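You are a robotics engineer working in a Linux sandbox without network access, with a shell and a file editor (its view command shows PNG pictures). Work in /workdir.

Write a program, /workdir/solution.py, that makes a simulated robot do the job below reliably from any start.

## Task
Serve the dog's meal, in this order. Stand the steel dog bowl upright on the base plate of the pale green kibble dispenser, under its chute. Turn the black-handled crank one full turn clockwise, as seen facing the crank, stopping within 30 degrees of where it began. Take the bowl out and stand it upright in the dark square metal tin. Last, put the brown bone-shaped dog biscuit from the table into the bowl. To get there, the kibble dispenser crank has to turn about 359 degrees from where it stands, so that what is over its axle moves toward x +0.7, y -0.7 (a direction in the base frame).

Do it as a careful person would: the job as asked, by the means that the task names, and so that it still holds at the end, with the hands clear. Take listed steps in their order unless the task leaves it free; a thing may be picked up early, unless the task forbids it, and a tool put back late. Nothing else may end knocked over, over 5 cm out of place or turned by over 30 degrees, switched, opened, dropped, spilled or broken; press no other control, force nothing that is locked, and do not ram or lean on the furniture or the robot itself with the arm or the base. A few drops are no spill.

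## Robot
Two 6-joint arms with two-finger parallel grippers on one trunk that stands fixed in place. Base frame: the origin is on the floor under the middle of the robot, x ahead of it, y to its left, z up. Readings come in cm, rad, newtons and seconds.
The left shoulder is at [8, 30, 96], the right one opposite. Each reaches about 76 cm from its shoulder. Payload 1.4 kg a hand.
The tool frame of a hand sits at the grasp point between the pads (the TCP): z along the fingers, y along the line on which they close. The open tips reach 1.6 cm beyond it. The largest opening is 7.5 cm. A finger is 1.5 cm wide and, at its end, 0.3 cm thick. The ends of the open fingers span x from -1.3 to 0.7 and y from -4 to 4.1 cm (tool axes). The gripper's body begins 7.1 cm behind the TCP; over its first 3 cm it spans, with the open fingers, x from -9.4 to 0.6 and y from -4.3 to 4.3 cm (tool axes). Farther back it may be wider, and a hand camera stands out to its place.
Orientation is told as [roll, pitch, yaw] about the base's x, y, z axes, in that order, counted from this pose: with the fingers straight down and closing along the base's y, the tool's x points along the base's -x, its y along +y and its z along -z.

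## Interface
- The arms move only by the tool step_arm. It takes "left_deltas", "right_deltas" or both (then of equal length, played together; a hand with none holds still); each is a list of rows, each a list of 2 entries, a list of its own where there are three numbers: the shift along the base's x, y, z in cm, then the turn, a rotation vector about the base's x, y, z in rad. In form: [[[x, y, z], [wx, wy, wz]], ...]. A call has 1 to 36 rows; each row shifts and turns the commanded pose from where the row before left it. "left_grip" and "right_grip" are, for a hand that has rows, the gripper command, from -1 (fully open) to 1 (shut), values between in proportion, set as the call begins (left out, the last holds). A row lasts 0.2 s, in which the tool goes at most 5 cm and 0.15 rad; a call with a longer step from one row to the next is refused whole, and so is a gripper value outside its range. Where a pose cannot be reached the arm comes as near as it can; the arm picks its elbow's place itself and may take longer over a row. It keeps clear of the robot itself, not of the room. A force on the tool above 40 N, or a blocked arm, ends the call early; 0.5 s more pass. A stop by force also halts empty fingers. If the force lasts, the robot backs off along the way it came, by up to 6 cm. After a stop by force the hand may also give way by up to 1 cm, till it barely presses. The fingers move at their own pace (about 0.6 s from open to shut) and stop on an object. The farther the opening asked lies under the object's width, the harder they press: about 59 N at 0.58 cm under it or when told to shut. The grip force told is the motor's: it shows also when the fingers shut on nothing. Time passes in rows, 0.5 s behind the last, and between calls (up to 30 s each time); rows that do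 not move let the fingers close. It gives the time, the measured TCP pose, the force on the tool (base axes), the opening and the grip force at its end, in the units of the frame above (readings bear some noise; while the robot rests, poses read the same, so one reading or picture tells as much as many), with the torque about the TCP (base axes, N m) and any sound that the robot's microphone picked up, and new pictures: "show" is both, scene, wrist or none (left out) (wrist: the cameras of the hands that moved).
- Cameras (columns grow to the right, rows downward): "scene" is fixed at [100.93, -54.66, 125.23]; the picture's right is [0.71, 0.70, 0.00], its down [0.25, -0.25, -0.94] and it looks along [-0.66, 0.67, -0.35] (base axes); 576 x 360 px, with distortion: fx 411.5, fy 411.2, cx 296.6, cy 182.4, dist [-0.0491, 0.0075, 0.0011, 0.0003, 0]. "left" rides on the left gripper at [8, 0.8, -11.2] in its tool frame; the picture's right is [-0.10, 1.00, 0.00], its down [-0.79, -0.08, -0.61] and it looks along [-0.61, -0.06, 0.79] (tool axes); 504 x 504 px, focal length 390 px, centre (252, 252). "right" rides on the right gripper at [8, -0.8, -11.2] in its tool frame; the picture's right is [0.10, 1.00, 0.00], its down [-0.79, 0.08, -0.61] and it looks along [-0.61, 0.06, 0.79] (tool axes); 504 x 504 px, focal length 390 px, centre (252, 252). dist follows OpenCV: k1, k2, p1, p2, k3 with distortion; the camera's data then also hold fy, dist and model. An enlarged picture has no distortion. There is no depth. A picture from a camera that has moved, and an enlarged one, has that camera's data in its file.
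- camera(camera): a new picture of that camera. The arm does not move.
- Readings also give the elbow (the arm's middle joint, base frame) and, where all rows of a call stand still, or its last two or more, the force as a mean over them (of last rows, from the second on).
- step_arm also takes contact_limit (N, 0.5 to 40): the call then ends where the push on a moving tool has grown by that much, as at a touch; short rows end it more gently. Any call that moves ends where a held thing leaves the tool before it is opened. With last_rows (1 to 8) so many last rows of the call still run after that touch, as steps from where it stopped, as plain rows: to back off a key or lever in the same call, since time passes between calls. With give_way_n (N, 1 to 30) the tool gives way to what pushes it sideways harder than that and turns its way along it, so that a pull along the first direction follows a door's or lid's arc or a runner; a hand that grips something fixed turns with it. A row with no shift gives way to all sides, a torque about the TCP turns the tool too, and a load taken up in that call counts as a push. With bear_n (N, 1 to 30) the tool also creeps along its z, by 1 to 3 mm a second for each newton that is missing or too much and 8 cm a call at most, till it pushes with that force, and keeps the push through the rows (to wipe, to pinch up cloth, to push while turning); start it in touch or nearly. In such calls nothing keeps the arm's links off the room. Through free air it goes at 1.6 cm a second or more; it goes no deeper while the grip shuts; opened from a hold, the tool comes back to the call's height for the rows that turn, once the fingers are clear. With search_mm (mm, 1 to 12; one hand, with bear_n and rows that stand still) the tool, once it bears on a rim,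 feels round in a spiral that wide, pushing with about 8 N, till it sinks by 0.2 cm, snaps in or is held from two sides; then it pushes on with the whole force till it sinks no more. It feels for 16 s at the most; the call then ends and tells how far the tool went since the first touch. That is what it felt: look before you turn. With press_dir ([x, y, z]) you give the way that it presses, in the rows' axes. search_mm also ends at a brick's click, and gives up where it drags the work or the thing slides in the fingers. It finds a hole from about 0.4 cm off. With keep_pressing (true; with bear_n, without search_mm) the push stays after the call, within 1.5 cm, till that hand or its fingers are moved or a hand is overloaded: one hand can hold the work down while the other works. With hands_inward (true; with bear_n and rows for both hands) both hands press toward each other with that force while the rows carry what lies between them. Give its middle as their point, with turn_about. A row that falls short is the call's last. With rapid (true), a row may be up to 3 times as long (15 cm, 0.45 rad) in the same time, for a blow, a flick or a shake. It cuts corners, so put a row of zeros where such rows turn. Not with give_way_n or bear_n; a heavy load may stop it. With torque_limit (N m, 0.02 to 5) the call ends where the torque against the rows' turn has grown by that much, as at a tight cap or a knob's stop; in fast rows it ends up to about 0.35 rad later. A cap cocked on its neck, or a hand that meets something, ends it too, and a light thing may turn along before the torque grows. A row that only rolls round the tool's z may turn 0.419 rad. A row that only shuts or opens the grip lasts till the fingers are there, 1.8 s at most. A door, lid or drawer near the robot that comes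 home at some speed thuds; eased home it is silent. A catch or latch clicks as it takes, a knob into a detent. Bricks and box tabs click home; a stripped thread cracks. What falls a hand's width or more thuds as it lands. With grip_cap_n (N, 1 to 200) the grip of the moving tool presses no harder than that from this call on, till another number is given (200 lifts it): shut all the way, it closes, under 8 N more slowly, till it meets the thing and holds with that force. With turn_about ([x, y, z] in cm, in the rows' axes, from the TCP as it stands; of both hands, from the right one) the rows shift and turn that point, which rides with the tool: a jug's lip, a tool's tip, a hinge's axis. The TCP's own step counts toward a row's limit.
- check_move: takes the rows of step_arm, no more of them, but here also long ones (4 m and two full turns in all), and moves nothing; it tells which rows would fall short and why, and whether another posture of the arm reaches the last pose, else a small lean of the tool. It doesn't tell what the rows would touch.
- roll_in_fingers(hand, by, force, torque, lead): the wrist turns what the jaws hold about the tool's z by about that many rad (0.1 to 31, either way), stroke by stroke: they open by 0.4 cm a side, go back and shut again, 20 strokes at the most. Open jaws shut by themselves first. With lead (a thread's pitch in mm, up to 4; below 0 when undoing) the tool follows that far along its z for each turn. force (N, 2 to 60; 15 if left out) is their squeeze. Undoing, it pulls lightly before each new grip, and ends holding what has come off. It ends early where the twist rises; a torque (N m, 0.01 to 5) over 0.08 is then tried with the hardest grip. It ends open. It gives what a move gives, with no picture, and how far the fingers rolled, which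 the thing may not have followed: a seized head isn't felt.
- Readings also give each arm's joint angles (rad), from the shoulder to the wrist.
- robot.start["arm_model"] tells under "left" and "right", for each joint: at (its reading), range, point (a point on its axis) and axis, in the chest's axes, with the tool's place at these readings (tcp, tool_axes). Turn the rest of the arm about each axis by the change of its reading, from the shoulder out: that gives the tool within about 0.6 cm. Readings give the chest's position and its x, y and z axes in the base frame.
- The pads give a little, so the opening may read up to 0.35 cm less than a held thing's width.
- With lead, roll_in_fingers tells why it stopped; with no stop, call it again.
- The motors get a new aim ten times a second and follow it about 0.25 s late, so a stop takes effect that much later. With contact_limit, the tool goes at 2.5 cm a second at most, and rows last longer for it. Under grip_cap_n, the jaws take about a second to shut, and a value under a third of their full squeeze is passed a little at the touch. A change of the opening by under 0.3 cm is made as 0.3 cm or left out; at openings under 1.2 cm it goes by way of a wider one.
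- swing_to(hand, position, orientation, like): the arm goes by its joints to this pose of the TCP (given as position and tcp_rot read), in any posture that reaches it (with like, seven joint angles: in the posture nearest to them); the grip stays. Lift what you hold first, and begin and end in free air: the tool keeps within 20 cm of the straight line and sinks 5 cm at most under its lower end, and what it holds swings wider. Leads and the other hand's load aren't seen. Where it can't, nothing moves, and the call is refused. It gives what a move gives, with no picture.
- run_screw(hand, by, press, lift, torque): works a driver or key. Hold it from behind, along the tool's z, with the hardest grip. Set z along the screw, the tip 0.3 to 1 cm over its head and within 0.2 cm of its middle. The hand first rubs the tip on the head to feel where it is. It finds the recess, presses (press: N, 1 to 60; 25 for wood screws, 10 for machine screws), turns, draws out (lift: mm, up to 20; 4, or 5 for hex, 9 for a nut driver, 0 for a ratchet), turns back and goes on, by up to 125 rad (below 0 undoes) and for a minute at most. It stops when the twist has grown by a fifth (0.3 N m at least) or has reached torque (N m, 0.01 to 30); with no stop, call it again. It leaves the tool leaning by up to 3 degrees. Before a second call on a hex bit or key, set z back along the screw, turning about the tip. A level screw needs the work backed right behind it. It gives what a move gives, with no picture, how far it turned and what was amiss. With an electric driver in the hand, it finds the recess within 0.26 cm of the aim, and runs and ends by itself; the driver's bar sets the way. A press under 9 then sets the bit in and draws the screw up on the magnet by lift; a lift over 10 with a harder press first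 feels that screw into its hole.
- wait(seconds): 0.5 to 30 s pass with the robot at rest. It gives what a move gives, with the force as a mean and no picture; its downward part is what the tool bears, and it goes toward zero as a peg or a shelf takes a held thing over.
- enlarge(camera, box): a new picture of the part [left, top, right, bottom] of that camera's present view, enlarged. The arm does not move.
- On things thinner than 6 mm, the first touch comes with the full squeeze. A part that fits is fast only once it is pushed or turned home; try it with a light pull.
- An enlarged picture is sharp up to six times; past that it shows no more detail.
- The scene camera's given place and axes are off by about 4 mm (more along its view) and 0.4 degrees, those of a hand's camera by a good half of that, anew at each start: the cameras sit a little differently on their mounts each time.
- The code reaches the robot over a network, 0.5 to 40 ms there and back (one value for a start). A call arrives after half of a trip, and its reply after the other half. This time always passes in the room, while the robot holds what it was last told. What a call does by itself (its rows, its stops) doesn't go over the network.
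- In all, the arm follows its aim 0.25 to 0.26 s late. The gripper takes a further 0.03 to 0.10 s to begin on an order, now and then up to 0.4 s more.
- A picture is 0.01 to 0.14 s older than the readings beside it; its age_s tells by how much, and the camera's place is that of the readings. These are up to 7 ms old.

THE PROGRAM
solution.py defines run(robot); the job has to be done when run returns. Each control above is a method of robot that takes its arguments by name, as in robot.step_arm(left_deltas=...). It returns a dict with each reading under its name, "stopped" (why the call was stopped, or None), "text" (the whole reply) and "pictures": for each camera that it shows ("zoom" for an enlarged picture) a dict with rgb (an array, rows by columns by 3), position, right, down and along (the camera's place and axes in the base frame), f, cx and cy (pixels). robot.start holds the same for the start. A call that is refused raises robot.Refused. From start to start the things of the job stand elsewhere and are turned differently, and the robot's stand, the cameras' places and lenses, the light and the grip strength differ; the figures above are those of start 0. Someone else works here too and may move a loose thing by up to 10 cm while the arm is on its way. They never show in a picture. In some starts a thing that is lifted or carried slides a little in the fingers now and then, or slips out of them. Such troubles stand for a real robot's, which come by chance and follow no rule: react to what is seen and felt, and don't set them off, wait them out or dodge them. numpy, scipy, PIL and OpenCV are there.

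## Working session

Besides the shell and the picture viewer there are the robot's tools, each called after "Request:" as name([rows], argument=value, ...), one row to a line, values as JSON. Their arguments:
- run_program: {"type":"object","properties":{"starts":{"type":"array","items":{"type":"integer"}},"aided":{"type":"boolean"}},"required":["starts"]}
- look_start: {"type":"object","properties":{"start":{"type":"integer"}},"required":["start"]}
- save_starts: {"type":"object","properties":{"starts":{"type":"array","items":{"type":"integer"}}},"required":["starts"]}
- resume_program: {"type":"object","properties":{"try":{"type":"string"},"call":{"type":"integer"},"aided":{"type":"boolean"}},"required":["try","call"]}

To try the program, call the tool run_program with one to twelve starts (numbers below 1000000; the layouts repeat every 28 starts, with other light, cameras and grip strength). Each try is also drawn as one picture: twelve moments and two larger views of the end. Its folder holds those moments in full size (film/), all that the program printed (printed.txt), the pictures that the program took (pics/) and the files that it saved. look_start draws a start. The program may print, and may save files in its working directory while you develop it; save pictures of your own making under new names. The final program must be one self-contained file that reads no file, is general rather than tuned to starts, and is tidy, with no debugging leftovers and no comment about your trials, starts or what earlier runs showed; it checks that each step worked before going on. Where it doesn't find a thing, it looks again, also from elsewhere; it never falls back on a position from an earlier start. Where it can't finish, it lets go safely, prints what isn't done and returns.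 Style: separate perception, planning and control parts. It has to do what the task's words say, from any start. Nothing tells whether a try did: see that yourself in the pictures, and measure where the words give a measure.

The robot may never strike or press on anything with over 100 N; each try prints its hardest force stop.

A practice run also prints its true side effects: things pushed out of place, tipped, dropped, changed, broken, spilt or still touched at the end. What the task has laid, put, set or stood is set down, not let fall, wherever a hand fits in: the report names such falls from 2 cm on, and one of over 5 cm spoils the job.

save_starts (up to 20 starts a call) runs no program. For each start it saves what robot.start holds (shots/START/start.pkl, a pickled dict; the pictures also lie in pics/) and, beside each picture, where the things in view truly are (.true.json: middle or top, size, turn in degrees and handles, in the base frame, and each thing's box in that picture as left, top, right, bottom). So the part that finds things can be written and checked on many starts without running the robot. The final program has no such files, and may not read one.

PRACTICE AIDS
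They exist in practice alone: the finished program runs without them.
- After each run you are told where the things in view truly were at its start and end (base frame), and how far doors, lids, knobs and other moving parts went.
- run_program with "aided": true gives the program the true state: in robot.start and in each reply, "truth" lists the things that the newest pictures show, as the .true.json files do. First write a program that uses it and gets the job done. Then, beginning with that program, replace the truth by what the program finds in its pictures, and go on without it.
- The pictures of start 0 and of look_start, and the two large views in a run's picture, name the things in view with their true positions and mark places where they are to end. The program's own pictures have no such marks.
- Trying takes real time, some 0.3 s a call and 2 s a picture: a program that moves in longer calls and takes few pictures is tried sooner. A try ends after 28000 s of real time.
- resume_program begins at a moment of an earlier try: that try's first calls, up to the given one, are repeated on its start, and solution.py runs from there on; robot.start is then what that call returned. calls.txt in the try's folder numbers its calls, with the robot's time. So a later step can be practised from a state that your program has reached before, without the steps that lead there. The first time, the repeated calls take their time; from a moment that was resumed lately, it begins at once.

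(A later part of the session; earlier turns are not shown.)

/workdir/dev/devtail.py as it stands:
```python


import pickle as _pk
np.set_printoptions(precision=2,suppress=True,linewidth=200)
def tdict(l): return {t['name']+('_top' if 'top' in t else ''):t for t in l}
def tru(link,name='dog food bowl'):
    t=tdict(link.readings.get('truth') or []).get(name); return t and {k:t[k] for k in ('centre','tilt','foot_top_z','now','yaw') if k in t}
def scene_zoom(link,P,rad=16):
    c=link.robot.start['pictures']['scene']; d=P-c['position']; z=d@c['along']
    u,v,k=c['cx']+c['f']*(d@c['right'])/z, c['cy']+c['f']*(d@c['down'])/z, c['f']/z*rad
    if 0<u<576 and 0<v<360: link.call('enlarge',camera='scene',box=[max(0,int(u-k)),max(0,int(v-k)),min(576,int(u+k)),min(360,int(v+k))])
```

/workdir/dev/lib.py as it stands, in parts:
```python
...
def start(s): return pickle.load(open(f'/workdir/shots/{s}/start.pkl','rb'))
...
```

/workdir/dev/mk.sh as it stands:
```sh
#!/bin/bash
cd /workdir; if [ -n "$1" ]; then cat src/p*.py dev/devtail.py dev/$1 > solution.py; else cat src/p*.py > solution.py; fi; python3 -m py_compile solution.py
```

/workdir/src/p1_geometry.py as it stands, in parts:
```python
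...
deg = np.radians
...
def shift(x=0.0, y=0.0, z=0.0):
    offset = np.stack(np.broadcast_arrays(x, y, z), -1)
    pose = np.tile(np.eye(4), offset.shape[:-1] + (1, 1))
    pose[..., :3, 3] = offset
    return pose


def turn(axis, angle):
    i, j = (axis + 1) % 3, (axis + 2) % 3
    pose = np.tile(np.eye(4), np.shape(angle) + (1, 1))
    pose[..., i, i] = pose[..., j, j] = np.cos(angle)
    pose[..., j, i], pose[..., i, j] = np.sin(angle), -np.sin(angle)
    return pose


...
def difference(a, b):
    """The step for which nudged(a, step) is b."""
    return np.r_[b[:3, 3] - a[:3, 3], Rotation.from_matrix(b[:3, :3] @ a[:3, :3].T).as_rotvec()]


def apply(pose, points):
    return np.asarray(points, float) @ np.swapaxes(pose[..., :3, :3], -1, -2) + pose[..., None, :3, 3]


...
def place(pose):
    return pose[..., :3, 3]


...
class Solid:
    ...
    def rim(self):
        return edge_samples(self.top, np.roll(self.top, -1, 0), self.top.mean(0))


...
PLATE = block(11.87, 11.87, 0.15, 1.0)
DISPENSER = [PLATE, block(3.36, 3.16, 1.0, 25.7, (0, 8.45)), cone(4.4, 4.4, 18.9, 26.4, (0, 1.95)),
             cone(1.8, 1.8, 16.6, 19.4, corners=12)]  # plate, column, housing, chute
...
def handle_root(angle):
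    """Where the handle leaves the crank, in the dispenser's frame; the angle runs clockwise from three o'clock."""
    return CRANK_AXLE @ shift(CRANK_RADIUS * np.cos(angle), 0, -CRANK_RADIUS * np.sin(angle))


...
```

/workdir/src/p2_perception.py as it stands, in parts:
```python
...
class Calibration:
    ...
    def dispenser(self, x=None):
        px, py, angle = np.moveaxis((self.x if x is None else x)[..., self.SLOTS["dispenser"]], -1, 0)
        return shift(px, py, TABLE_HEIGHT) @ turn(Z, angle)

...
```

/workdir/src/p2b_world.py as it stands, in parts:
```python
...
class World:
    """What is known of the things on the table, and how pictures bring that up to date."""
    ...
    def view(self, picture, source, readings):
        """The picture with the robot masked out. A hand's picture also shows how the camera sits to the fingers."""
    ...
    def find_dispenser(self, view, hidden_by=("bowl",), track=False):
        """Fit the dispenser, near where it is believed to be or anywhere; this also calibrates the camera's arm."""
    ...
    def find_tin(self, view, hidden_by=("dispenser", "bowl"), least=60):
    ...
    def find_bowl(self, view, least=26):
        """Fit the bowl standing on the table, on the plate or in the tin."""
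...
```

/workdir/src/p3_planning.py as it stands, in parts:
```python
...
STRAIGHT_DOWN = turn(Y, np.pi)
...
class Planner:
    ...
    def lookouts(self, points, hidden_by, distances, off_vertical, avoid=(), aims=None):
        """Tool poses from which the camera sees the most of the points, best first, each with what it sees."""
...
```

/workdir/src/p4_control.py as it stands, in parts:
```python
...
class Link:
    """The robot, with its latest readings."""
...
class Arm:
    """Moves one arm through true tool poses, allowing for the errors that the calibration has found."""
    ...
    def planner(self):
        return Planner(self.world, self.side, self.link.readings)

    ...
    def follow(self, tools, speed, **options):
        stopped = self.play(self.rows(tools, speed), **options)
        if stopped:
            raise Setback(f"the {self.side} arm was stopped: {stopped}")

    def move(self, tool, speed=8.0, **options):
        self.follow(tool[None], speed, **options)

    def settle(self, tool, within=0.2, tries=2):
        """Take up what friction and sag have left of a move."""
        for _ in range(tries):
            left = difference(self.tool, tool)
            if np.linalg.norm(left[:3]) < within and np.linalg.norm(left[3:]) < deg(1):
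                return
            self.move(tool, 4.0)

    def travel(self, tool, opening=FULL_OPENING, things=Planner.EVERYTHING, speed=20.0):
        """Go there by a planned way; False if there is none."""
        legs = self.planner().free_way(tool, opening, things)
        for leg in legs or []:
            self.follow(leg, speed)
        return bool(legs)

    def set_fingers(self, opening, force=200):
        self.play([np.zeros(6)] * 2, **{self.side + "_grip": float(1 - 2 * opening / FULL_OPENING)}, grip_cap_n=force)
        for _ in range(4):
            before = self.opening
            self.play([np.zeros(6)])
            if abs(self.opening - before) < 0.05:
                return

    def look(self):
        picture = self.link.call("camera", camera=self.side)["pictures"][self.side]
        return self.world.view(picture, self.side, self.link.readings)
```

View /workdir/dev/a.png

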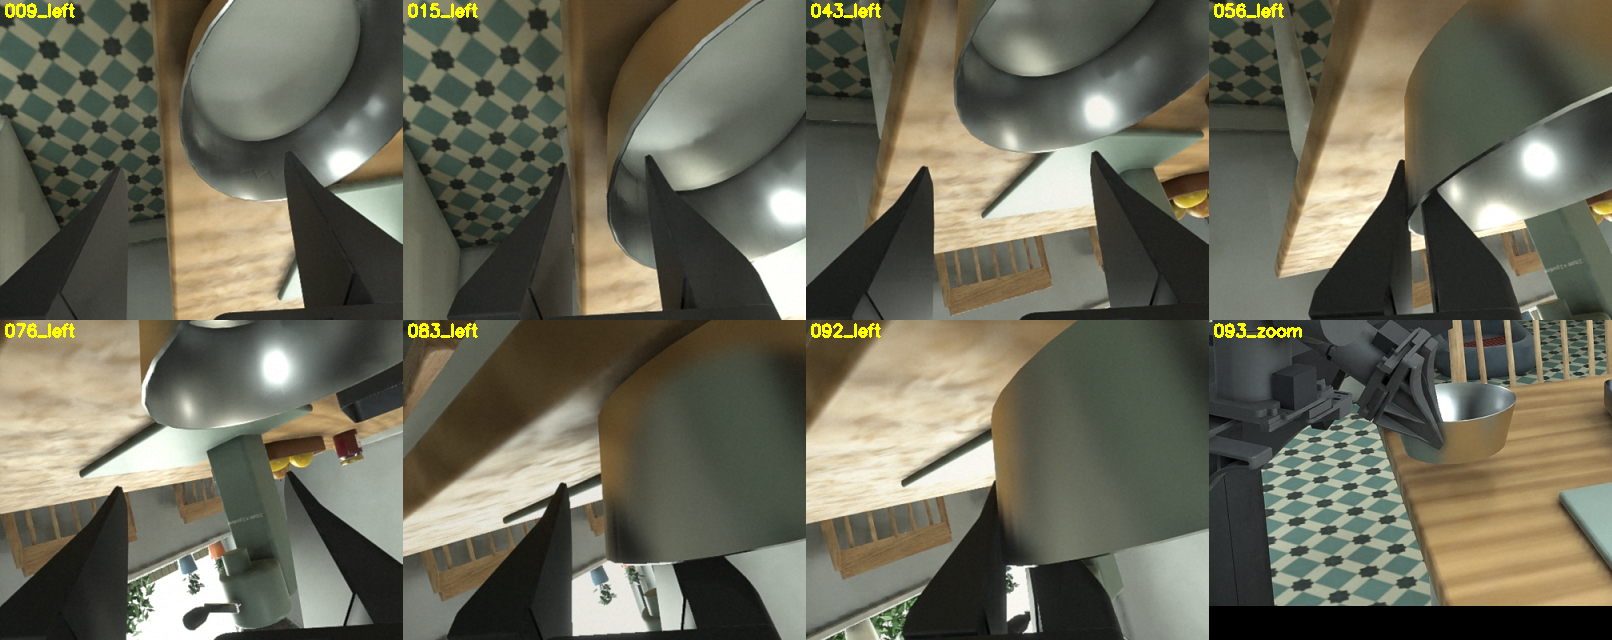

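```bash
cd /workdir/dev; cat > ex4.py <<'E'
def run(robot):
    link=Link(robot); w=World(robot.start); a=Arm(link,w,'right')
    v=w.view(robot.start['pictures']['scene'],'scene',link.readings); print(w.find_dispenser(v),w.find_tin(v),w.find_bowl(v))
    done=[]
    for i in range(2):
        L=a.planner().lookouts(apply(w.dispenser,np.vstack([PLATE.rim()[::4,0],DISPENSER[2].rim()[::2,0]])),['dispenser'],[30,38,46],[40,55,70],avoid=done)
        print(L[0][1].mean(),a.travel(L[0][0])); done.append(L[0][0]); v=a.look(); print(w.find_dispenser(v),np.degrees(w.calibration.x[12:18]))
    def G(ang,back=0,lean=0): return w.dispenser@handle_root(ang)@shift(0,-3.4,0)@turn(Z,np.pi/2)@turn(Y,-np.pi/2+lean)@STRAIGHT_DOWN@shift(0.3,0,-back)
    print(a.travel(G(0,7))); v=a.look(); print(w.find_dispenser(v,track=True),w.calibration.x[18:24])
    a.move(G(0,4),5); a.settle(G(0,4)); a.look()
    a.move(G(0),4); a.settle(G(0)); a.look(); print(difference(G(0),a.tool),a.force)
    a.set_fingers(0,20); a.look(); print(a.opening,a.force,link.readings['right_gripper_force'],tru(link,'kibble dispenser crank')); scene_zoom(link,place(a.tool),12)
    for k in range(8):
        a.follow(G(deg(np.linspace(45*k+5,45*k+45,9))),4)
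        t=link.readings['text']; a.look(); print(45*k+45,np.linalg.inv(w.dispenser[:3,:3])@difference(G(deg(45*k+45)),a.tool)[:3],a.opening,np.linalg.inv(w.dispenser[:3,:3])@a.force,link.readings['right_moment'],tru(link,'kibble dispenser crank')['now'],[l for l in t.split('\n') if 'sound' in l or 'hear' in l])
    a.set_fingers(7.5); a.move(G(0,7),5); a.look(); print(tru(link,'kibble dispenser crank')); scene_zoom(link,place(w.dispenser),16)
E
./mk.sh ex4.py
```

```text
(no output)
```

Request:
run_program(starts=[13], aided=true)

```text
start 13: the program crashed; ended at 35 s after 25 calls; force stops 0; side effects: spilled 4 ml or g; feeder crank is still touched; something was spilt; picture: runs/009_start13/film.png
truly, at the start (base frame, cm): dog food bowl middle [42.6, 3.6, 77.8], turned -159.0 degrees; kibble dispenser stand top [72.1, -1.4, 76.2], turned -45.0 degrees; kibble dispenser crank middle [72.5, -5.8, 98.1], turned to 1.2 degrees (shut 0.0, open 360.0); brownie tray top [65.0, 28.1, 75.4], turned -53.0 degrees; dog biscuit middle [27.3, 11.6, 75.5], turned 97.0 degrees; brownie tray middle [65.0, 28.1, 77.0], turned -53.0 degrees
truly, at the end (base frame, cm): dog food bowl middle [42.6, 3.6, 77.8], turned -159.0 degrees; kibble dispenser stand top [69.3, 0.3, 76.2], turned -54.0 degrees; kibble dispenser crank middle [66.8, -1.2, 94.8], turned to 93.5 degrees (shut 0.0, open 360.0); brownie tray top [65.0, 28.1, 75.4], turned -53.0 degrees; dog biscuit middle [27.3, 11.6, 75.5], turned 97.0 degrees; kibble dispenser middle [71.7, 2.1, 98.5], turned -54.0 degrees; brownie tray middle [65.0, 28.1, 77.0], turned -53.0 degrees
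truly, parts that move: kibble dispenser crank turns from 0 (shut) to 360 (open) degrees: 1.2 at the start, -0.2 to 93.5 on the way, 93.5 at the end
True False True
0.7333333333333333 True
True [ 0.49  0.57 -0.05  2.16  2.2  -3.97]
0.6666666666666666 True
True [ 0.3   0.76 -0.14  2.26  1.75 -4.39]
True
False [ 0. -0. -0. -0.  0.  0.]
[ 0.04  0.03 -0.04  0.   -0.   -0.  ] [-6.2 -1.7  0.9]
2.31 [-8.7 -2.3  0.6] 16.3 {'centre': [72.5, -5.8, 98.1], 'now': 1.3}
45 [0.88 0.22 2.52] 2.3 [ 0.5  -0.78  3.  ] [0.08, 0.04, 0.21] -0.2 []
90 [ 2.94 -0.    2.52] 2.3 [9.24 7.73 3.8 ] [0.13, 0.15, 0.27] 12.3 []
135 [ 1.72 -0.34 -2.37] 2.29 [10.8   5.48  0.9 ] [0.22, 0.14, 0.07] 68.7 []
180 [-0.43 -0.67 -5.34] 2.33 [9.03 7.1  0.  ] [0.16, 0.2, -0.22] 88.3 []
Traceback (most recent call last):
  File "solution.py", line 1023, in run
    a.follow(G(deg(np.linspace(45*k+5,45*k+45,9))),4)
    ~~~~~~~~^^^^^^^^^^^^^^^^^^^^^^^^^^^^^^^^^^^^^^^^^
  File "solution.py", line 967, in follow
    raise Setback(f"the {self.side} arm was stopped: {stopped}")
<run_path>.Setback: the right arm was stopped: stopped in row 13 (right hand): the arm was blocked; the commanded pose is now the measured one
```

```bash
cd /workdir; wc -l src/*.py; cat src/p1_geometry.py
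```

```text
  271 src/p1_geometry.py
  258 src/p2_perception.py
  193 src/p2b_world.py
  170 src/p3_planning.py
  106 src/p4_control.py
  998 total
"""Serve the dog's meal: bowl under the chute, one turn of the crank, bowl into the tin, biscuit into the bowl.

Parts: geometry and models, perception, planning, control, and the job itself.
Lengths are in cm and angles in rad. A pose is a 4 x 4 matrix in the base frame; most helpers take stacks of them.
"""
import itertools

import cv2
import numpy as np
from scipy.spatial.distance import cdist
from scipy.spatial.transform import Rotation

# ======================================================================================================================
# Geometry and models
# ======================================================================================================================

X, Y, Z = 0, 1, 2
SIDES = ("left", "right")
deg = np.radians


def unit(v):
    return v / np.maximum(np.linalg.norm(v, axis=-1, keepdims=True), 1e-9)


def wrap(angle, period=2 * np.pi):
    return (angle + period / 2) % period - period / 2


def shift(x=0.0, y=0.0, z=0.0):
    offset = np.stack(np.broadcast_arrays(x, y, z), -1)
    pose = np.tile(np.eye(4), offset.shape[:-1] + (1, 1))
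    pose[..., :3, 3] = offset
    return pose


def turn(axis, angle):
    i, j = (axis + 1) % 3, (axis + 2) % 3
    pose = np.tile(np.eye(4), np.shape(angle) + (1, 1))
    pose[..., i, i] = pose[..., j, j] = np.cos(angle)
    pose[..., j, i], pose[..., i, j] = np.sin(angle), -np.sin(angle)
    return pose


def make_pose(axes, position):
    """The pose at a position whose rotation is nearest to the given matrix."""
    u, _, vt = np.linalg.svd(axes)
    pose = shift(*position)
    pose[:3, :3] = u @ vt
    return pose


def nudged(pose, step):
    """The pose shifted by step[:3] and turned about its own origin by the rotation vector step[3:], in base axes."""
    step = np.asarray(step, float)
    rotation = Rotation.from_rotvec(step[..., 3:].reshape(-1, 3)).as_matrix().reshape(step.shape[:-1] + (3, 3))
    out = shift(*np.moveaxis(place(pose) + step[..., :3], -1, 0))
    out[..., :3, :3] = rotation @ pose[..., :3, :3]
    return out


def difference(a, b):
    """The step for which nudged(a, step) is b."""
    return np.r_[b[:3, 3] - a[:3, 3], Rotation.from_matrix(b[:3, :3] @ a[:3, :3].T).as_rotvec()]


def apply(pose, points):
    return np.asarray(points, float) @ np.swapaxes(pose[..., :3, :3], -1, -2) + pose[..., None, :3, 3]


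def inverse(pose):
    return np.linalg.inv(pose)


def place(pose):
    return pose[..., :3, 3]


def heading(pose):
    return np.arctan2(pose[..., 1, 0], pose[..., 0, 0])


def tilt(pose):
    return np.arccos(np.clip(pose[..., 2, 2], -1, 1))


def combinations(*values):
    """Every combination of the given values, as one flat array for each argument."""
    return [grid.ravel() for grid in np.meshgrid(*values, indexing="ij")]


def circle(radius, z, middle=(0.0, 0.0), corners=20):
    angle = np.linspace(0, 2 * np.pi, corners, endpoint=False)
    return np.c_[middle[0] + radius * np.cos(angle), middle[1] + radius * np.sin(angle), np.full(corners, float(z))]


def rectangle(half_x, half_y, z, middle=(0.0, 0.0), rounding=0.0):
    points = []
    for quarter, (sx, sy) in enumerate([(1, 1), (-1, 1), (-1, -1), (1, -1)]):
        for angle in np.linspace(0, np.pi / 2, 4 if rounding else 1) + quarter * np.pi / 2:
            points.append((middle[0] + sx * (half_x - rounding) + rounding * np.cos(angle),
                           middle[1] + sy * (half_y - rounding) + rounding * np.sin(angle), z))
    return np.array(points, float)


def edge_samples(starts, ends, inside, spacing=0.6):
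    """Points along line pieces, each as three rows: the point, a point just further on, and a point on the inner side."""
    counts = np.maximum(1, np.round(np.linalg.norm(ends - starts, axis=1) / spacing)).astype(int)
    piece = np.repeat(np.arange(len(starts)), counts)
    share = (np.arange(counts.sum()) - (np.cumsum(counts) - counts)[piece] + 0.5) / counts[piece]
    along = (ends - starts)[piece]
    points = starts[piece] + along * share[:, None]
    return np.stack([points, points + 0.05 * unit(along), np.broadcast_to(inside, points.shape)], 1)


class Solid:
    """A convex solid between a bottom and a top polygon with equally many corners."""

    def __init__(self, bottom, top):
        self.bottom, self.top = bottom, top
        self.middle = (bottom.mean(0) + top.mean(0)) / 2
        up = np.cross(bottom[1] - bottom[0], bottom[2] - bottom[1])
        normals = np.vstack([np.cross(np.roll(bottom, -1, 0) - bottom, top - bottom), up, up])
        on_face = np.vstack([bottom, bottom[0], top[0]])
        self.normals = unit(normals * np.sign(((on_face - self.middle) * normals).sum(1))[:, None])
        self.offsets = (self.normals * on_face).sum(1)

    def moved(self, pose):
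        return Solid(apply(pose, self.bottom), apply(pose, self.top))

    def distance(self, points):
        return (points @ self.normals.T - self.offsets).max(-1)

    def hides(self, eye, points):
        """Whether the solid lies between the eye (or each of a stack of eyes) and each point."""
        sight = points - eye[..., None, :]
        slope = sight @ self.normals.T
        share = (self.offsets - eye @ self.normals.T)[..., None, :] / np.where(np.abs(slope) < 1e-9, 1e-9, slope)
        enters, leaves = np.where(slope < 0, share, -np.inf).max(-1), np.where(slope >= 0, share, np.inf).min(-1)
        return (enters < leaves) & (enters > 0) & (enters < 1 - 0.5 / np.linalg.norm(sight, axis=-1))

    def outline(self, eye):
        faces = self.normals @ eye > self.offsets
        sides = faces[:-2]
        low, high, upright = sides != faces[-2], sides != faces[-1], sides != np.roll(sides, 1)
        starts = np.vstack([self.bottom[low], self.top[high], self.bottom[upright]])
        ends = np.vstack([np.roll(self.bottom, -1, 0)[low], np.roll(self.top, -1, 0)[high], self.top[upright]])
        return edge_samples(starts, ends, self.middle)

    def rim(self):
        return edge_samples(self.top, np.roll(self.top, -1, 0), self.top.mean(0))


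def block(half_x, half_y, low, high, middle=(0.0, 0.0), rounding=0.0):
    return Solid(rectangle(half_x, half_y, low, middle, rounding), rectangle(half_x, half_y, high, middle, rounding))


def cone(low_radius, high_radius, low, high, middle=(0.0, 0.0), corners=20):
    return Solid(circle(low_radius, low, middle, corners), circle(high_radius, high, middle, corners))


# Every thing has its origin in the middle of its foot, z up.
TABLE_HEIGHT = 75.0
CRUISE_FLOOR = TABLE_HEIGHT + 3.0  # free moves keep their margin above this, for low things not yet seen
ROOM_HALF_WIDTH = 56.0  # the arms stay this near the middle line, clear of chairs and the worktop
SHELF = block(13.0, 43.5, 79.0, 85.5, (2.5, 0.0))  # the beam that carries the robot's arms

BOWL_RADIUS, BOWL_FOOT_RADIUS, BOWL_HEIGHT = 7.5, 6.2, 5.45
BOWL = cone(BOWL_FOOT_RADIUS, BOWL_RADIUS, 0, BOWL_HEIGHT, corners=64)

TIN_HALF, TIN_HEIGHT, TIN_FLOOR = 10.0, 3.9, 0.4
TIN = block(TIN_HALF, TIN_HALF, 0, TIN_HEIGHT, rounding=1.5)
TIN_WALLS = [block(TIN_HALF, 0.2, 0, TIN_HEIGHT, (0, TIN_HALF - 0.2)).moved(turn(Z, k * np.pi / 2)) for k in range(4)]

BISCUIT_HEIGHT = 1.1
BISCUIT = block(2.8, 1.3, 0, BISCUIT_HEIGHT)  # x along the bone

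# The dispenser's y axis runs from the crank to the column; x points to the right of someone who faces the crank.
PLATE_HEIGHT = 1.2
PLATE = block(11.87, 11.87, 0.15, 1.0)
DISPENSER = [PLATE, block(3.36, 3.16, 1.0, 25.7, (0, 8.45)), cone(4.4, 4.4, 18.9, 26.4, (0, 1.95)),
             cone(1.8, 1.8, 16.6, 19.4, corners=12)]  # plate, column, housing, chute
HOPPER = [cone(3.3, 7.5, 26.4, 33.0, (0, 1.95), 12), cone(7.5, 7.5, 33.0, 47.0, (0, 1.95), 12)]
UNDER_CHUTE = shift(0, -3.2, PLATE_HEIGHT)
CRANK_RADIUS, CRANK_AXLE = 4.0, shift(0, -3.5, 23.2)
HANDLE_LENGTH, HANDLE_RADIUS = 4.7, 1.2
HANDLE = cone(HANDLE_RADIUS, HANDLE_RADIUS, 2.2, HANDLE_LENGTH - 0.15, corners=16).moved(turn(X, np.pi / 2))


def handle_root(angle):
    """Where the handle leaves the crank, in the dispenser's frame; the angle runs clockwise from three o'clock."""
    return CRANK_AXLE @ shift(CRANK_RADIUS * np.cos(angle), 0, -CRANK_RADIUS * np.sin(angle))


FULL_OPENING = 7.5
FINGERTIP = 1.6


def finger_solids(opening):
    """Hulls of both fingers in the tool frame."""
    return [Solid(rectangle(5.05, 1.75, -7.1, (-4.35, sign * (opening / 2 + 1.75))),
                  rectangle(1.0, 0.15, FINGERTIP, (-0.3, sign * (opening / 2 + 0.15)))) for sign in (-1, 1)]


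def hand_balls(opening, camera):
    """Rows of (x, y, z, radius) in the tool frame that fill the fingers, the gripper's body and the camera."""
    balls = [(x, y, -8.6, 1.7) for x in (-8, -4.4, -1) for y in (-3, 0, 3)]
    balls += [(-4.4, 0, -12, 3.1), (-4.4, 0, -16.6, 3.1), (3, 0, -12, 0.8), (*(camera + (0.6, 0, -0.8)), 1.9)]
    for x, z, radius in [(0.2, 1.2, 0.4), (-0.8, 1.2, 0.4), (0.1, -0.6, 0.55), (-2, -0.6, 0.5), (-0.3, -2.6, 0.9),
                         (-3.2, -2.6, 0.7), (-0.9, -5.2, 1.5), (-4.5, -5.2, 1.1), (-8, -6.4, 1.0)]:
        balls += [(x, sign * (opening / 2 + radius), z, radius) for sign in (-1, 1)]
    return np.array(balls, float)


class Kinematics:
    """Closed-form kinematics of one arm. Joints: swing, shoulder, elbow, wrist pitch, wrist yaw, roll."""

    def __init__(self, start, side):
        model = start["arm_model"][side]
        chest = make_pose(np.transpose(start["chest axes"]), start["chest position"])
        moving = [i for i, axis in enumerate(model["axis"]) if np.any(axis)]
        point = apply(chest, np.array(model["point"])[moving])
        axis = unit(np.array(model["axis"])[moving]) @ chest[:3, :3].T
        tool = chest @ make_pose(np.transpose(model["tool_axes"]), model["tcp"])
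        self.base = np.r_[point[0, :2], point[1, 2]]
        self.shoulder = np.linalg.norm(point[1] - self.base)
        self.upper_arm, self.forearm = np.linalg.norm(point[2] - point[1]), np.linalg.norm(point[3] - point[2])
        self.wrist_link = np.linalg.norm(np.cross(point[4] - point[3], axis[4]))
        wrist = point[4] + axis[4] * ((point[5] - point[4]) @ axis[4])
        self.wrist_in_tool = apply(inverse(tool), [wrist])[0]
        mirror = np.sign(axis[0, 2])
        travel = (np.array(model["range"])[moving] - np.array(model["at"])[moving, None])
        self.limits = np.sort(self.joints(tool)[:, None] + travel * np.array([[mirror], [1], [1], [1], [mirror], [mirror]]))

    def frames(self, joints):
        """Frames at the elbow, the wrist's pitch joint, its yaw joint, and the tool."""
        swing, shoulder, bend, pitch, yaw, roll = np.moveaxis(joints, -1, 0)
        elbow = shift(*self.base) @ turn(Z, swing) @ shift(self.shoulder) @ turn(Y, shoulder) @ shift(z=self.upper_arm)
        pitch_joint = elbow @ turn(Y, bend) @ shift(z=self.forearm)
        yaw_joint = pitch_joint @ turn(Y, pitch) @ shift(z=self.wrist_link)
        return elbow, pitch_joint, yaw_joint, yaw_joint @ turn(X, yaw) @ turn(Z, roll) @ shift(*-self.wrist_in_tool)

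    def tool(self, joints):
        return self.frames(joints)[-1]

    def joints(self, tool):
        """Joint angles for a tool pose; out of reach, the elbow comes out straight."""
        wrist = apply(tool, [self.wrist_in_tool])[..., 0, :] - self.base
        swing = np.arctan2(wrist[..., 1], wrist[..., 0])
        local = turn(Z, -swing) @ tool
        lean = np.arctan2(local[..., 0, 2], local[..., 2, 2]) % (2 * np.pi)
        out = np.hypot(wrist[..., 0], wrist[..., 1]) - self.shoulder - self.wrist_link * np.sin(lean)
        up = wrist[..., 2] - self.wrist_link * np.cos(lean)
        a, b = self.upper_arm, self.forearm
        bend = np.arccos(np.clip((out ** 2 + up ** 2 - a ** 2 - b ** 2) / (2 * a * b), -1, 1))
        shoulder = np.arctan2(out, up) - np.arctan2(b * np.sin(bend), a + b * np.cos(bend))
        yaw, roll = -np.arcsin(np.clip(local[..., 1, 2], -1, 1)), np.arctan2(local[..., 1, 0], local[..., 1, 1])
        return np.stack([swing, shoulder, bend, lean - shoulder - bend, yaw, roll], -1)

    def leeway(self, joints):
        """The least angle left to a joint's stop or to a nearly straight elbow."""
        to_stops = np.minimum(joints - self.limits[:, 0], self.limits[:, 1] - joints).min(-1)
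        return np.minimum(to_stops, joints[..., 2] - 0.25)

    def balls(self, joints, hand):
        """Middles and radii of balls that fill the arm from the elbow on, with the given balls of its hand."""
        elbow, pitch_joint, yaw_joint, tool = self.frames(joints)
        links = [place(elbow) + share * (place(pitch_joint) - place(elbow)) for share in (0, 0.25, 0.5, 0.75, 1)]
        middles = np.concatenate([np.stack(links, -2), apply(yaw_joint, [(-6.5, 0, 0)]), apply(tool, hand[:, :3])], -2)
        return middles, np.r_[6.5, 6.0, 5.0, 4.2, 4.5, 4.2, hand[:, 3]]
```

```bash
cd /workdir; cat src/p2_perception.py
```

```text
# ======================================================================================================================
# Perception
# ======================================================================================================================

WORK_AREA = ((12.0, 92.0), (-45.0, 52.0))  # x and y bounds of the part of the table that is searched


def sample(image, pixels):
    """Image values at an array of (column, row) places; zero outside the image."""
    where = np.clip(pixels, -10, 10000).astype(np.float32)
    return cv2.remap(image, where.reshape(len(where), -1, 2), None, cv2.INTER_LINEAR).reshape(where.shape[:-1])


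def camera_pose(picture):
    return make_pose(np.transpose([picture["right"], picture["down"], picture["along"]]), picture["position"])


class Lens:
    """A pinhole camera's picture geometry, with a mask of the pixels that the robot itself leaves free."""

    def __init__(self, picture):
        self.focal, self.centre = picture["f"], np.array([picture["cx"], picture["cy"]]) - 0.5
        self.free = np.zeros(picture["rgb"].shape[:2], np.float32)
        self.free[2:-2, 2:-2] = 1

    def project(self, camera, points):
        local = apply(inverse(camera), points)
        return np.where(local[..., 2:] > 1, local[..., :2] / np.maximum(local[..., 2:], 1) * self.focal + self.centre, -999)

    def cover_hand(self, mount, opening):
        for finger in finger_solids(opening) + [block(5, 6, -9, -6.7, (-4.4, 0))]:
            corners = self.project(mount, np.vstack([finger.bottom, finger.top]))
            hull = cv2.convexHull(corners.astype(np.int32))
            cv2.fillConvexPoly(self.free, hull, 0)
            cv2.polylines(self.free, [hull], True, 0, 10)

    def cover_balls(self, camera, middles, radii):
        depths = apply(inverse(camera), middles)[:, 2]
        for pixel, radius, depth in zip(self.project(camera, middles), radii, depths):
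            if depth > 8:
                cv2.circle(self.free, (int(pixel[0]), int(pixel[1])), int(self.focal * (radius + 1) / depth), 0, -1)


class View(Lens):
    """One picture. Its redness (a log colour ratio, so blind to shade) tells wood from steel, green paint and the tin."""

    def __init__(self, picture, source):
        super().__init__(picture)
        self.source, self.read_pose = source, camera_pose(picture)
        self.rgb = np.ascontiguousarray(picture["rgb"])
        if "dist" in picture:
            given = np.array([[self.focal, 0, picture["cx"]], [0, picture["fy"], picture["cy"]], [0, 0, 1]])
            square = np.array([[self.focal, 0, picture["cx"]], [0, self.focal, picture["cy"]], [0, 0, 1]])
            self.rgb = cv2.undistort(self.rgb, given, np.array(picture["dist"], float), None, square)
        log = np.log(cv2.GaussianBlur(self.rgb.astype(np.float32), (0, 0), 0.7) + 8)
        self.redness = log[..., 0] - 0.7 * log[..., 1] - 0.3 * log[..., 2]
        self.brightness = log.mean(2)

    def edges(self, camera, samples, reach):
        """For each contour sample the best edge within reach pixels across it: place, normal, strength, is it in view."""
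        pixel, further, inner = np.moveaxis(self.project(camera, samples), 1, 0)
        along = unit(further - pixel)
        normal = np.c_[along[:, 1], -along[:, 0]]
        normal *= np.sign(((pixel - inner) * normal).sum(1))[:, None]
        offsets = np.arange(-reach - 2.0, reach + 3)
        line = pixel[:, None] + offsets[:, None] * normal[:, None]
        free = sample(self.free, line) > 0.99
        steps = []
        for image in (self.redness, self.brightness):
            profile = np.mean([sample(image, line + k * along[:, None]) for k in (-1.5, 0, 1.5)], 0)
            steps.append(profile[:, 2:] - profile[:, :-2])
        strength = edge_strength(*steps) * (free[:, 2:] & free[:, :-2])
        best = 1 + np.argmax(strength[:, 1:-1] * np.exp(-0.5 * (offsets[2:-2] / reach) ** 2), 1)
        rows = np.arange(len(samples))
        before, peak, after = (strength[rows, best + k] for k in (-1, 0, 1))
        fraction = np.clip(0.5 * (before - after) / np.minimum(before - 2 * peak + after, -1e-6), -0.5, 0.5)
        in_view = free[:, reach + 2]
        clean = in_view & (peak >= before) & (peak >= after) & free[rows, best - 1] & free[rows, best + 3]
        return pixel + (offsets[best + 1] + fraction)[:, None] * normal, normal, peak * clean, in_view

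    def from_above(self, camera, height, cell):
        """Redness, brightness and free mask on a level plane over the work area, and the plane's grid of points."""
        xs, ys = (np.arange(low, high, cell) for low, high in WORK_AREA)
        grid = np.stack([*np.meshgrid(xs, ys), np.full((len(ys), len(xs)), height)], -1)
        pixels = self.project(camera, grid)
        return sample(self.redness, pixels), sample(self.brightness, pixels), sample(self.free, pixels) > 0.99, grid


def edge_strength(redness_step, brightness_step):
    """How much a step outward looks like a thing's border: mostly by getting redder, else by any change of brightness."""
    return np.maximum(redness_step - 0.02, 0) / 0.06 + np.abs(brightness_step) / 0.4


def peaks(score, count, spacing):
    """Row and column of the highest local maxima."""
    score, found = score.copy(), []
    for _ in range(count):
        row, column = np.unravel_index(np.argmax(score), score.shape)
        found.append((row, column))
        score[max(0, row - spacing):row + spacing + 1, max(0, column - spacing):column + spacing + 1] = -np.inf
    return found


def search_rim(view, camera, solid, foot_height, headings, slack, count=2):
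    """Standing poses at which the solid's top edge fits the picture best, to within slack."""
    cell, rim = 0.25, solid.rim()[::2]
    redness, brightness, free, grid = view.from_above(camera, foot_height + solid.top[0, 2], cell)
    free = cv2.erode(free.astype(np.uint8), np.ones((7, 7), np.uint8))
    slopes = [[cv2.Sobel(cv2.GaussianBlur(image, (0, 0), 0.8), -1, *order) * 0.35 for order in ((1, 0), (0, 1))]
              for image in (redness, brightness)]
    window = cv2.getStructuringElement(cv2.MORPH_ELLIPSE, (2 * int(slack / cell) + 1,) * 2)
    margin, responses = 36, []
    for angle in np.arange(16) * np.pi / 8:
        across = edge_strength(*(dx * np.cos(angle) + dy * np.sin(angle) for dx, dy in slopes))
        along = edge_strength(*(np.abs(dy * np.cos(angle) - dx * np.sin(angle)) for dx, dy in slopes))
        response = (np.tanh(np.maximum(across - along, 0) / 1.5) * free).astype(np.float32)
        responses.append(np.pad(cv2.GaussianBlur(cv2.dilate(response, window), (0, 0), 1.0)[::2, ::2], margin))
    rows, columns = grid[::2, ::2].shape[:2]
    scores = np.zeros((len(headings), rows, columns), np.float32)
    for score, angle in zip(scores, headings):
        for point, further, _ in apply(turn(Z, angle), rim):
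            outward = np.arctan2(point[0] - further[0], further[1] - point[1])
            column, row = np.round(point[:2] / (2 * cell)).astype(int) + margin
            score += responses[int(np.round(outward * 8 / np.pi)) % 16][row:row + rows, column:column + columns]
    return [shift(*grid[2 * row, 2 * column, :2], foot_height) @ turn(Z, headings[np.argmax(scores[:, row, column])])
            for row, column in peaks(scores.max(0), count, 8)]


def bone_template(angle, cell):
    """Masks of a bone lying at an angle and of the ground round it, each summing to one."""
    span = np.arange(-4.2, 4.21, cell)
    x, y = np.meshgrid(span, span)
    length, width = np.abs(x * np.cos(angle) + y * np.sin(angle)), np.abs(y * np.cos(angle) - x * np.sin(angle))
    outside = np.minimum(np.hypot(length - 2.05, width - 0.55) - 0.75, np.maximum(length - 2.05, width - 0.65))
    masks = [outside < 0, (outside > 0.35) & (outside < 1.2)]
    return [(mask / mask.sum()).astype(np.float32) for mask in masks]


def search_bone(view, camera, foot_height, allowed):
    """The pose at which a biscuit fits the picture best among the allowed points, and how well, from 0 to 1."""
    cell, half = 0.15, 38
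    redness, _, free, grid = view.from_above(camera, foot_height + 0.6 * BISCUIT_HEIGHT, cell)
    woody = (free & (redness > 0.17)).astype(np.float32)
    usual = np.median(redness[woody > 0]) if woody.sum() > 5000 else 0.3
    nearby = [cv2.blur(image, (81, 81)) for image in (woody * np.minimum(redness, usual + 0.1), woody)]
    excess = woody * np.clip(redness - (nearby[0] + 0.1 * usual) / (nearby[1] + 0.1), -0.05, 0.25)
    blobs = cv2.blur(excess, (17, 17)) - cv2.blur(excess, (61, 61))
    excess, free = np.pad(excess, half), np.pad(free, half).astype(np.float32)
    best = (None, 0.0)
    for row, column in peaks(blobs, 12, 20):
        if not allowed(grid[row, column][None])[0]:
            continue
        crop, seen = (image[row:row + 2 * half + 1, column:column + 2 * half + 1] for image in (excess, free))
        for angle in deg(np.arange(0, 180, 6)):
            masks = bone_template(angle, cell)
            means, squares, shown = ([cv2.matchTemplate(image, mask, cv2.TM_CCORR) for mask in masks]
                                     for image in (crop, crop ** 2, seen))
            spread = np.maximum(sum(squares) - means[0] ** 2 - means[1] ** 2, 0) / 2
            step = (means[0] - means[1]) / 2
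            score = step / np.sqrt(step ** 2 + spread + 0.02 ** 2) * (shown[0] > 0.95) * (shown[1] > 0.6)
            offset = (np.array(peaks(score, 1, 0)[0][::-1]) - len(score) // 2) * cell
            if score.max() > best[1]:
                best = (shift(*(grid[row, column, :2] + offset), foot_height) @ turn(Z, angle), float(score.max()))
    return best


class Fit:
    """A model fitted to a picture's edges by robust least squares, from a first guess and a Gaussian prior.

    scene(x) gives the camera's and the model's pose; contour(camera, pose) the samples to look for, in the model's frame.
    """

    def __init__(self, view, scene, contour, guess, mean, covariance, reaches):
        self.x, self.covariance, self.seen, self.matched = guess.copy(), covariance, 0, 0
        information = np.linalg.inv(covariance)
        for reach in reaches:
            camera, pose = scene(self.x)
            samples = contour(camera, pose)
            if len(samples) < 10:
                self.matched = 0
                break
            found, normal, strength, in_view = view.edges(camera, apply(pose, samples), reach)
            use = strength > 0.4
            points, found, normal, weight = samples[use, 0], found[use], normal[use], np.tanh(strength[use] / 2)

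            def misfit(x):
                camera, pose = scene(x)
                return ((view.project(camera, apply(pose, points)) - found) * normal).sum(-1)

            scale = max(1.0, reach / 3)
            error = misfit(self.x)
            jacobian = (misfit(self.x + 1e-5 * np.eye(len(guess))) - error).T / 1e-5
            step = np.zeros(len(guess))
            for _ in range(6):
                weighted = jacobian.T * weight / (scale ** 2 + (error + jacobian @ step) ** 2) / 3
                self.covariance = np.linalg.inv(information + weighted @ jacobian)
                step = self.covariance @ (information @ (mean - self.x) - weighted @ error)
            self.x += step
            self.seen, self.matched = in_view.sum(), (np.abs(misfit(self.x)) < 1.3).sum()
        self.camera, self.pose = scene(self.x)
        self.surprise = (self.x - mean) @ information @ (self.x - mean)

    def holds(self, least, share=0.65):
        return self.matched >= max(least, share * self.seen) and self.surprise < 45


class Calibration:
    """What is believed about the errors of the arms and the scene camera, and about the dispenser that reveals them.

    Each arm has steady joint offsets, and some play at the tool that is forgotten as the tool moves on.
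    """
    SLOTS = {"left": slice(0, 12), "right": slice(12, 24), "scene": slice(24, 30), "dispenser": slice(30, 33)}
    JOINT_SPREAD = deg([1.2, 2.5, 2.5, 3.0, 2.5, 4.0])
    PLAY_SPREAD = np.r_[[0.3] * 3, [deg(0.35)] * 3]
    SCENE_SPREAD = np.r_[[0.5] * 3, [deg(0.4)] * 3]

    def __init__(self, kinematics):
        self.kinematics, self.last_seen_from = kinematics, {}
        self.x = np.zeros(33)
        arm = np.r_[self.JOINT_SPREAD, self.PLAY_SPREAD]
        self.covariance = np.diag(np.r_[arm, arm, self.SCENE_SPREAD, 30, 30, 2] ** 2)

    def true_tool(self, side, read, x=None):
        errors, arm = (self.x if x is None else x)[..., self.SLOTS[side]], self.kinematics[side]
        return nudged(arm.tool(arm.joints(read) + errors[..., :6]), errors[..., 6:])

    def joint_offsets(self, side):
        return self.x[self.SLOTS[side]][:6]

    def read_joints(self, side, tool):
        """The joint angles that the motors read when the tool truly has this pose."""
        errors = self.x[self.SLOTS[side]]
        return self.kinematics[side].joints(nudged(tool, -errors[6:])) - errors[:6]

    def dispenser(self, x=None):
        px, py, angle = np.moveaxis((self.x if x is None else x)[..., self.SLOTS["dispenser"]], -1, 0)
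        return shift(px, py, TABLE_HEIGHT) @ turn(Z, angle)

    def doubt(self, side):
        """How far off the arm's wrist angle may still be."""
        pitch = self.SLOTS[side].start + np.arange(1, 4)
        return np.sqrt(self.covariance[np.ix_(pitch, pitch)].sum())

    def forget_play(self, side, read):
        moved = difference(self.last_seen_from.get(side, read), read)
        kept = np.exp(-(np.linalg.norm(moved[:3]) + 20 * np.linalg.norm(moved[3:]) + 1) / 20)
        play = self.SLOTS[side].start + np.arange(6, 12)
        self.x[play] *= kept
        self.covariance[play] *= kept
        self.covariance[:, play] *= kept
        self.covariance[play, play] += (1 - kept ** 2) * self.PLAY_SPREAD ** 2
        self.last_seen_from[side] = read

    def take(self, fit):
        size = len(self.x)
        self.x, self.covariance = fit.x[:size].copy(), fit.covariance[:size, :size].copy()
```

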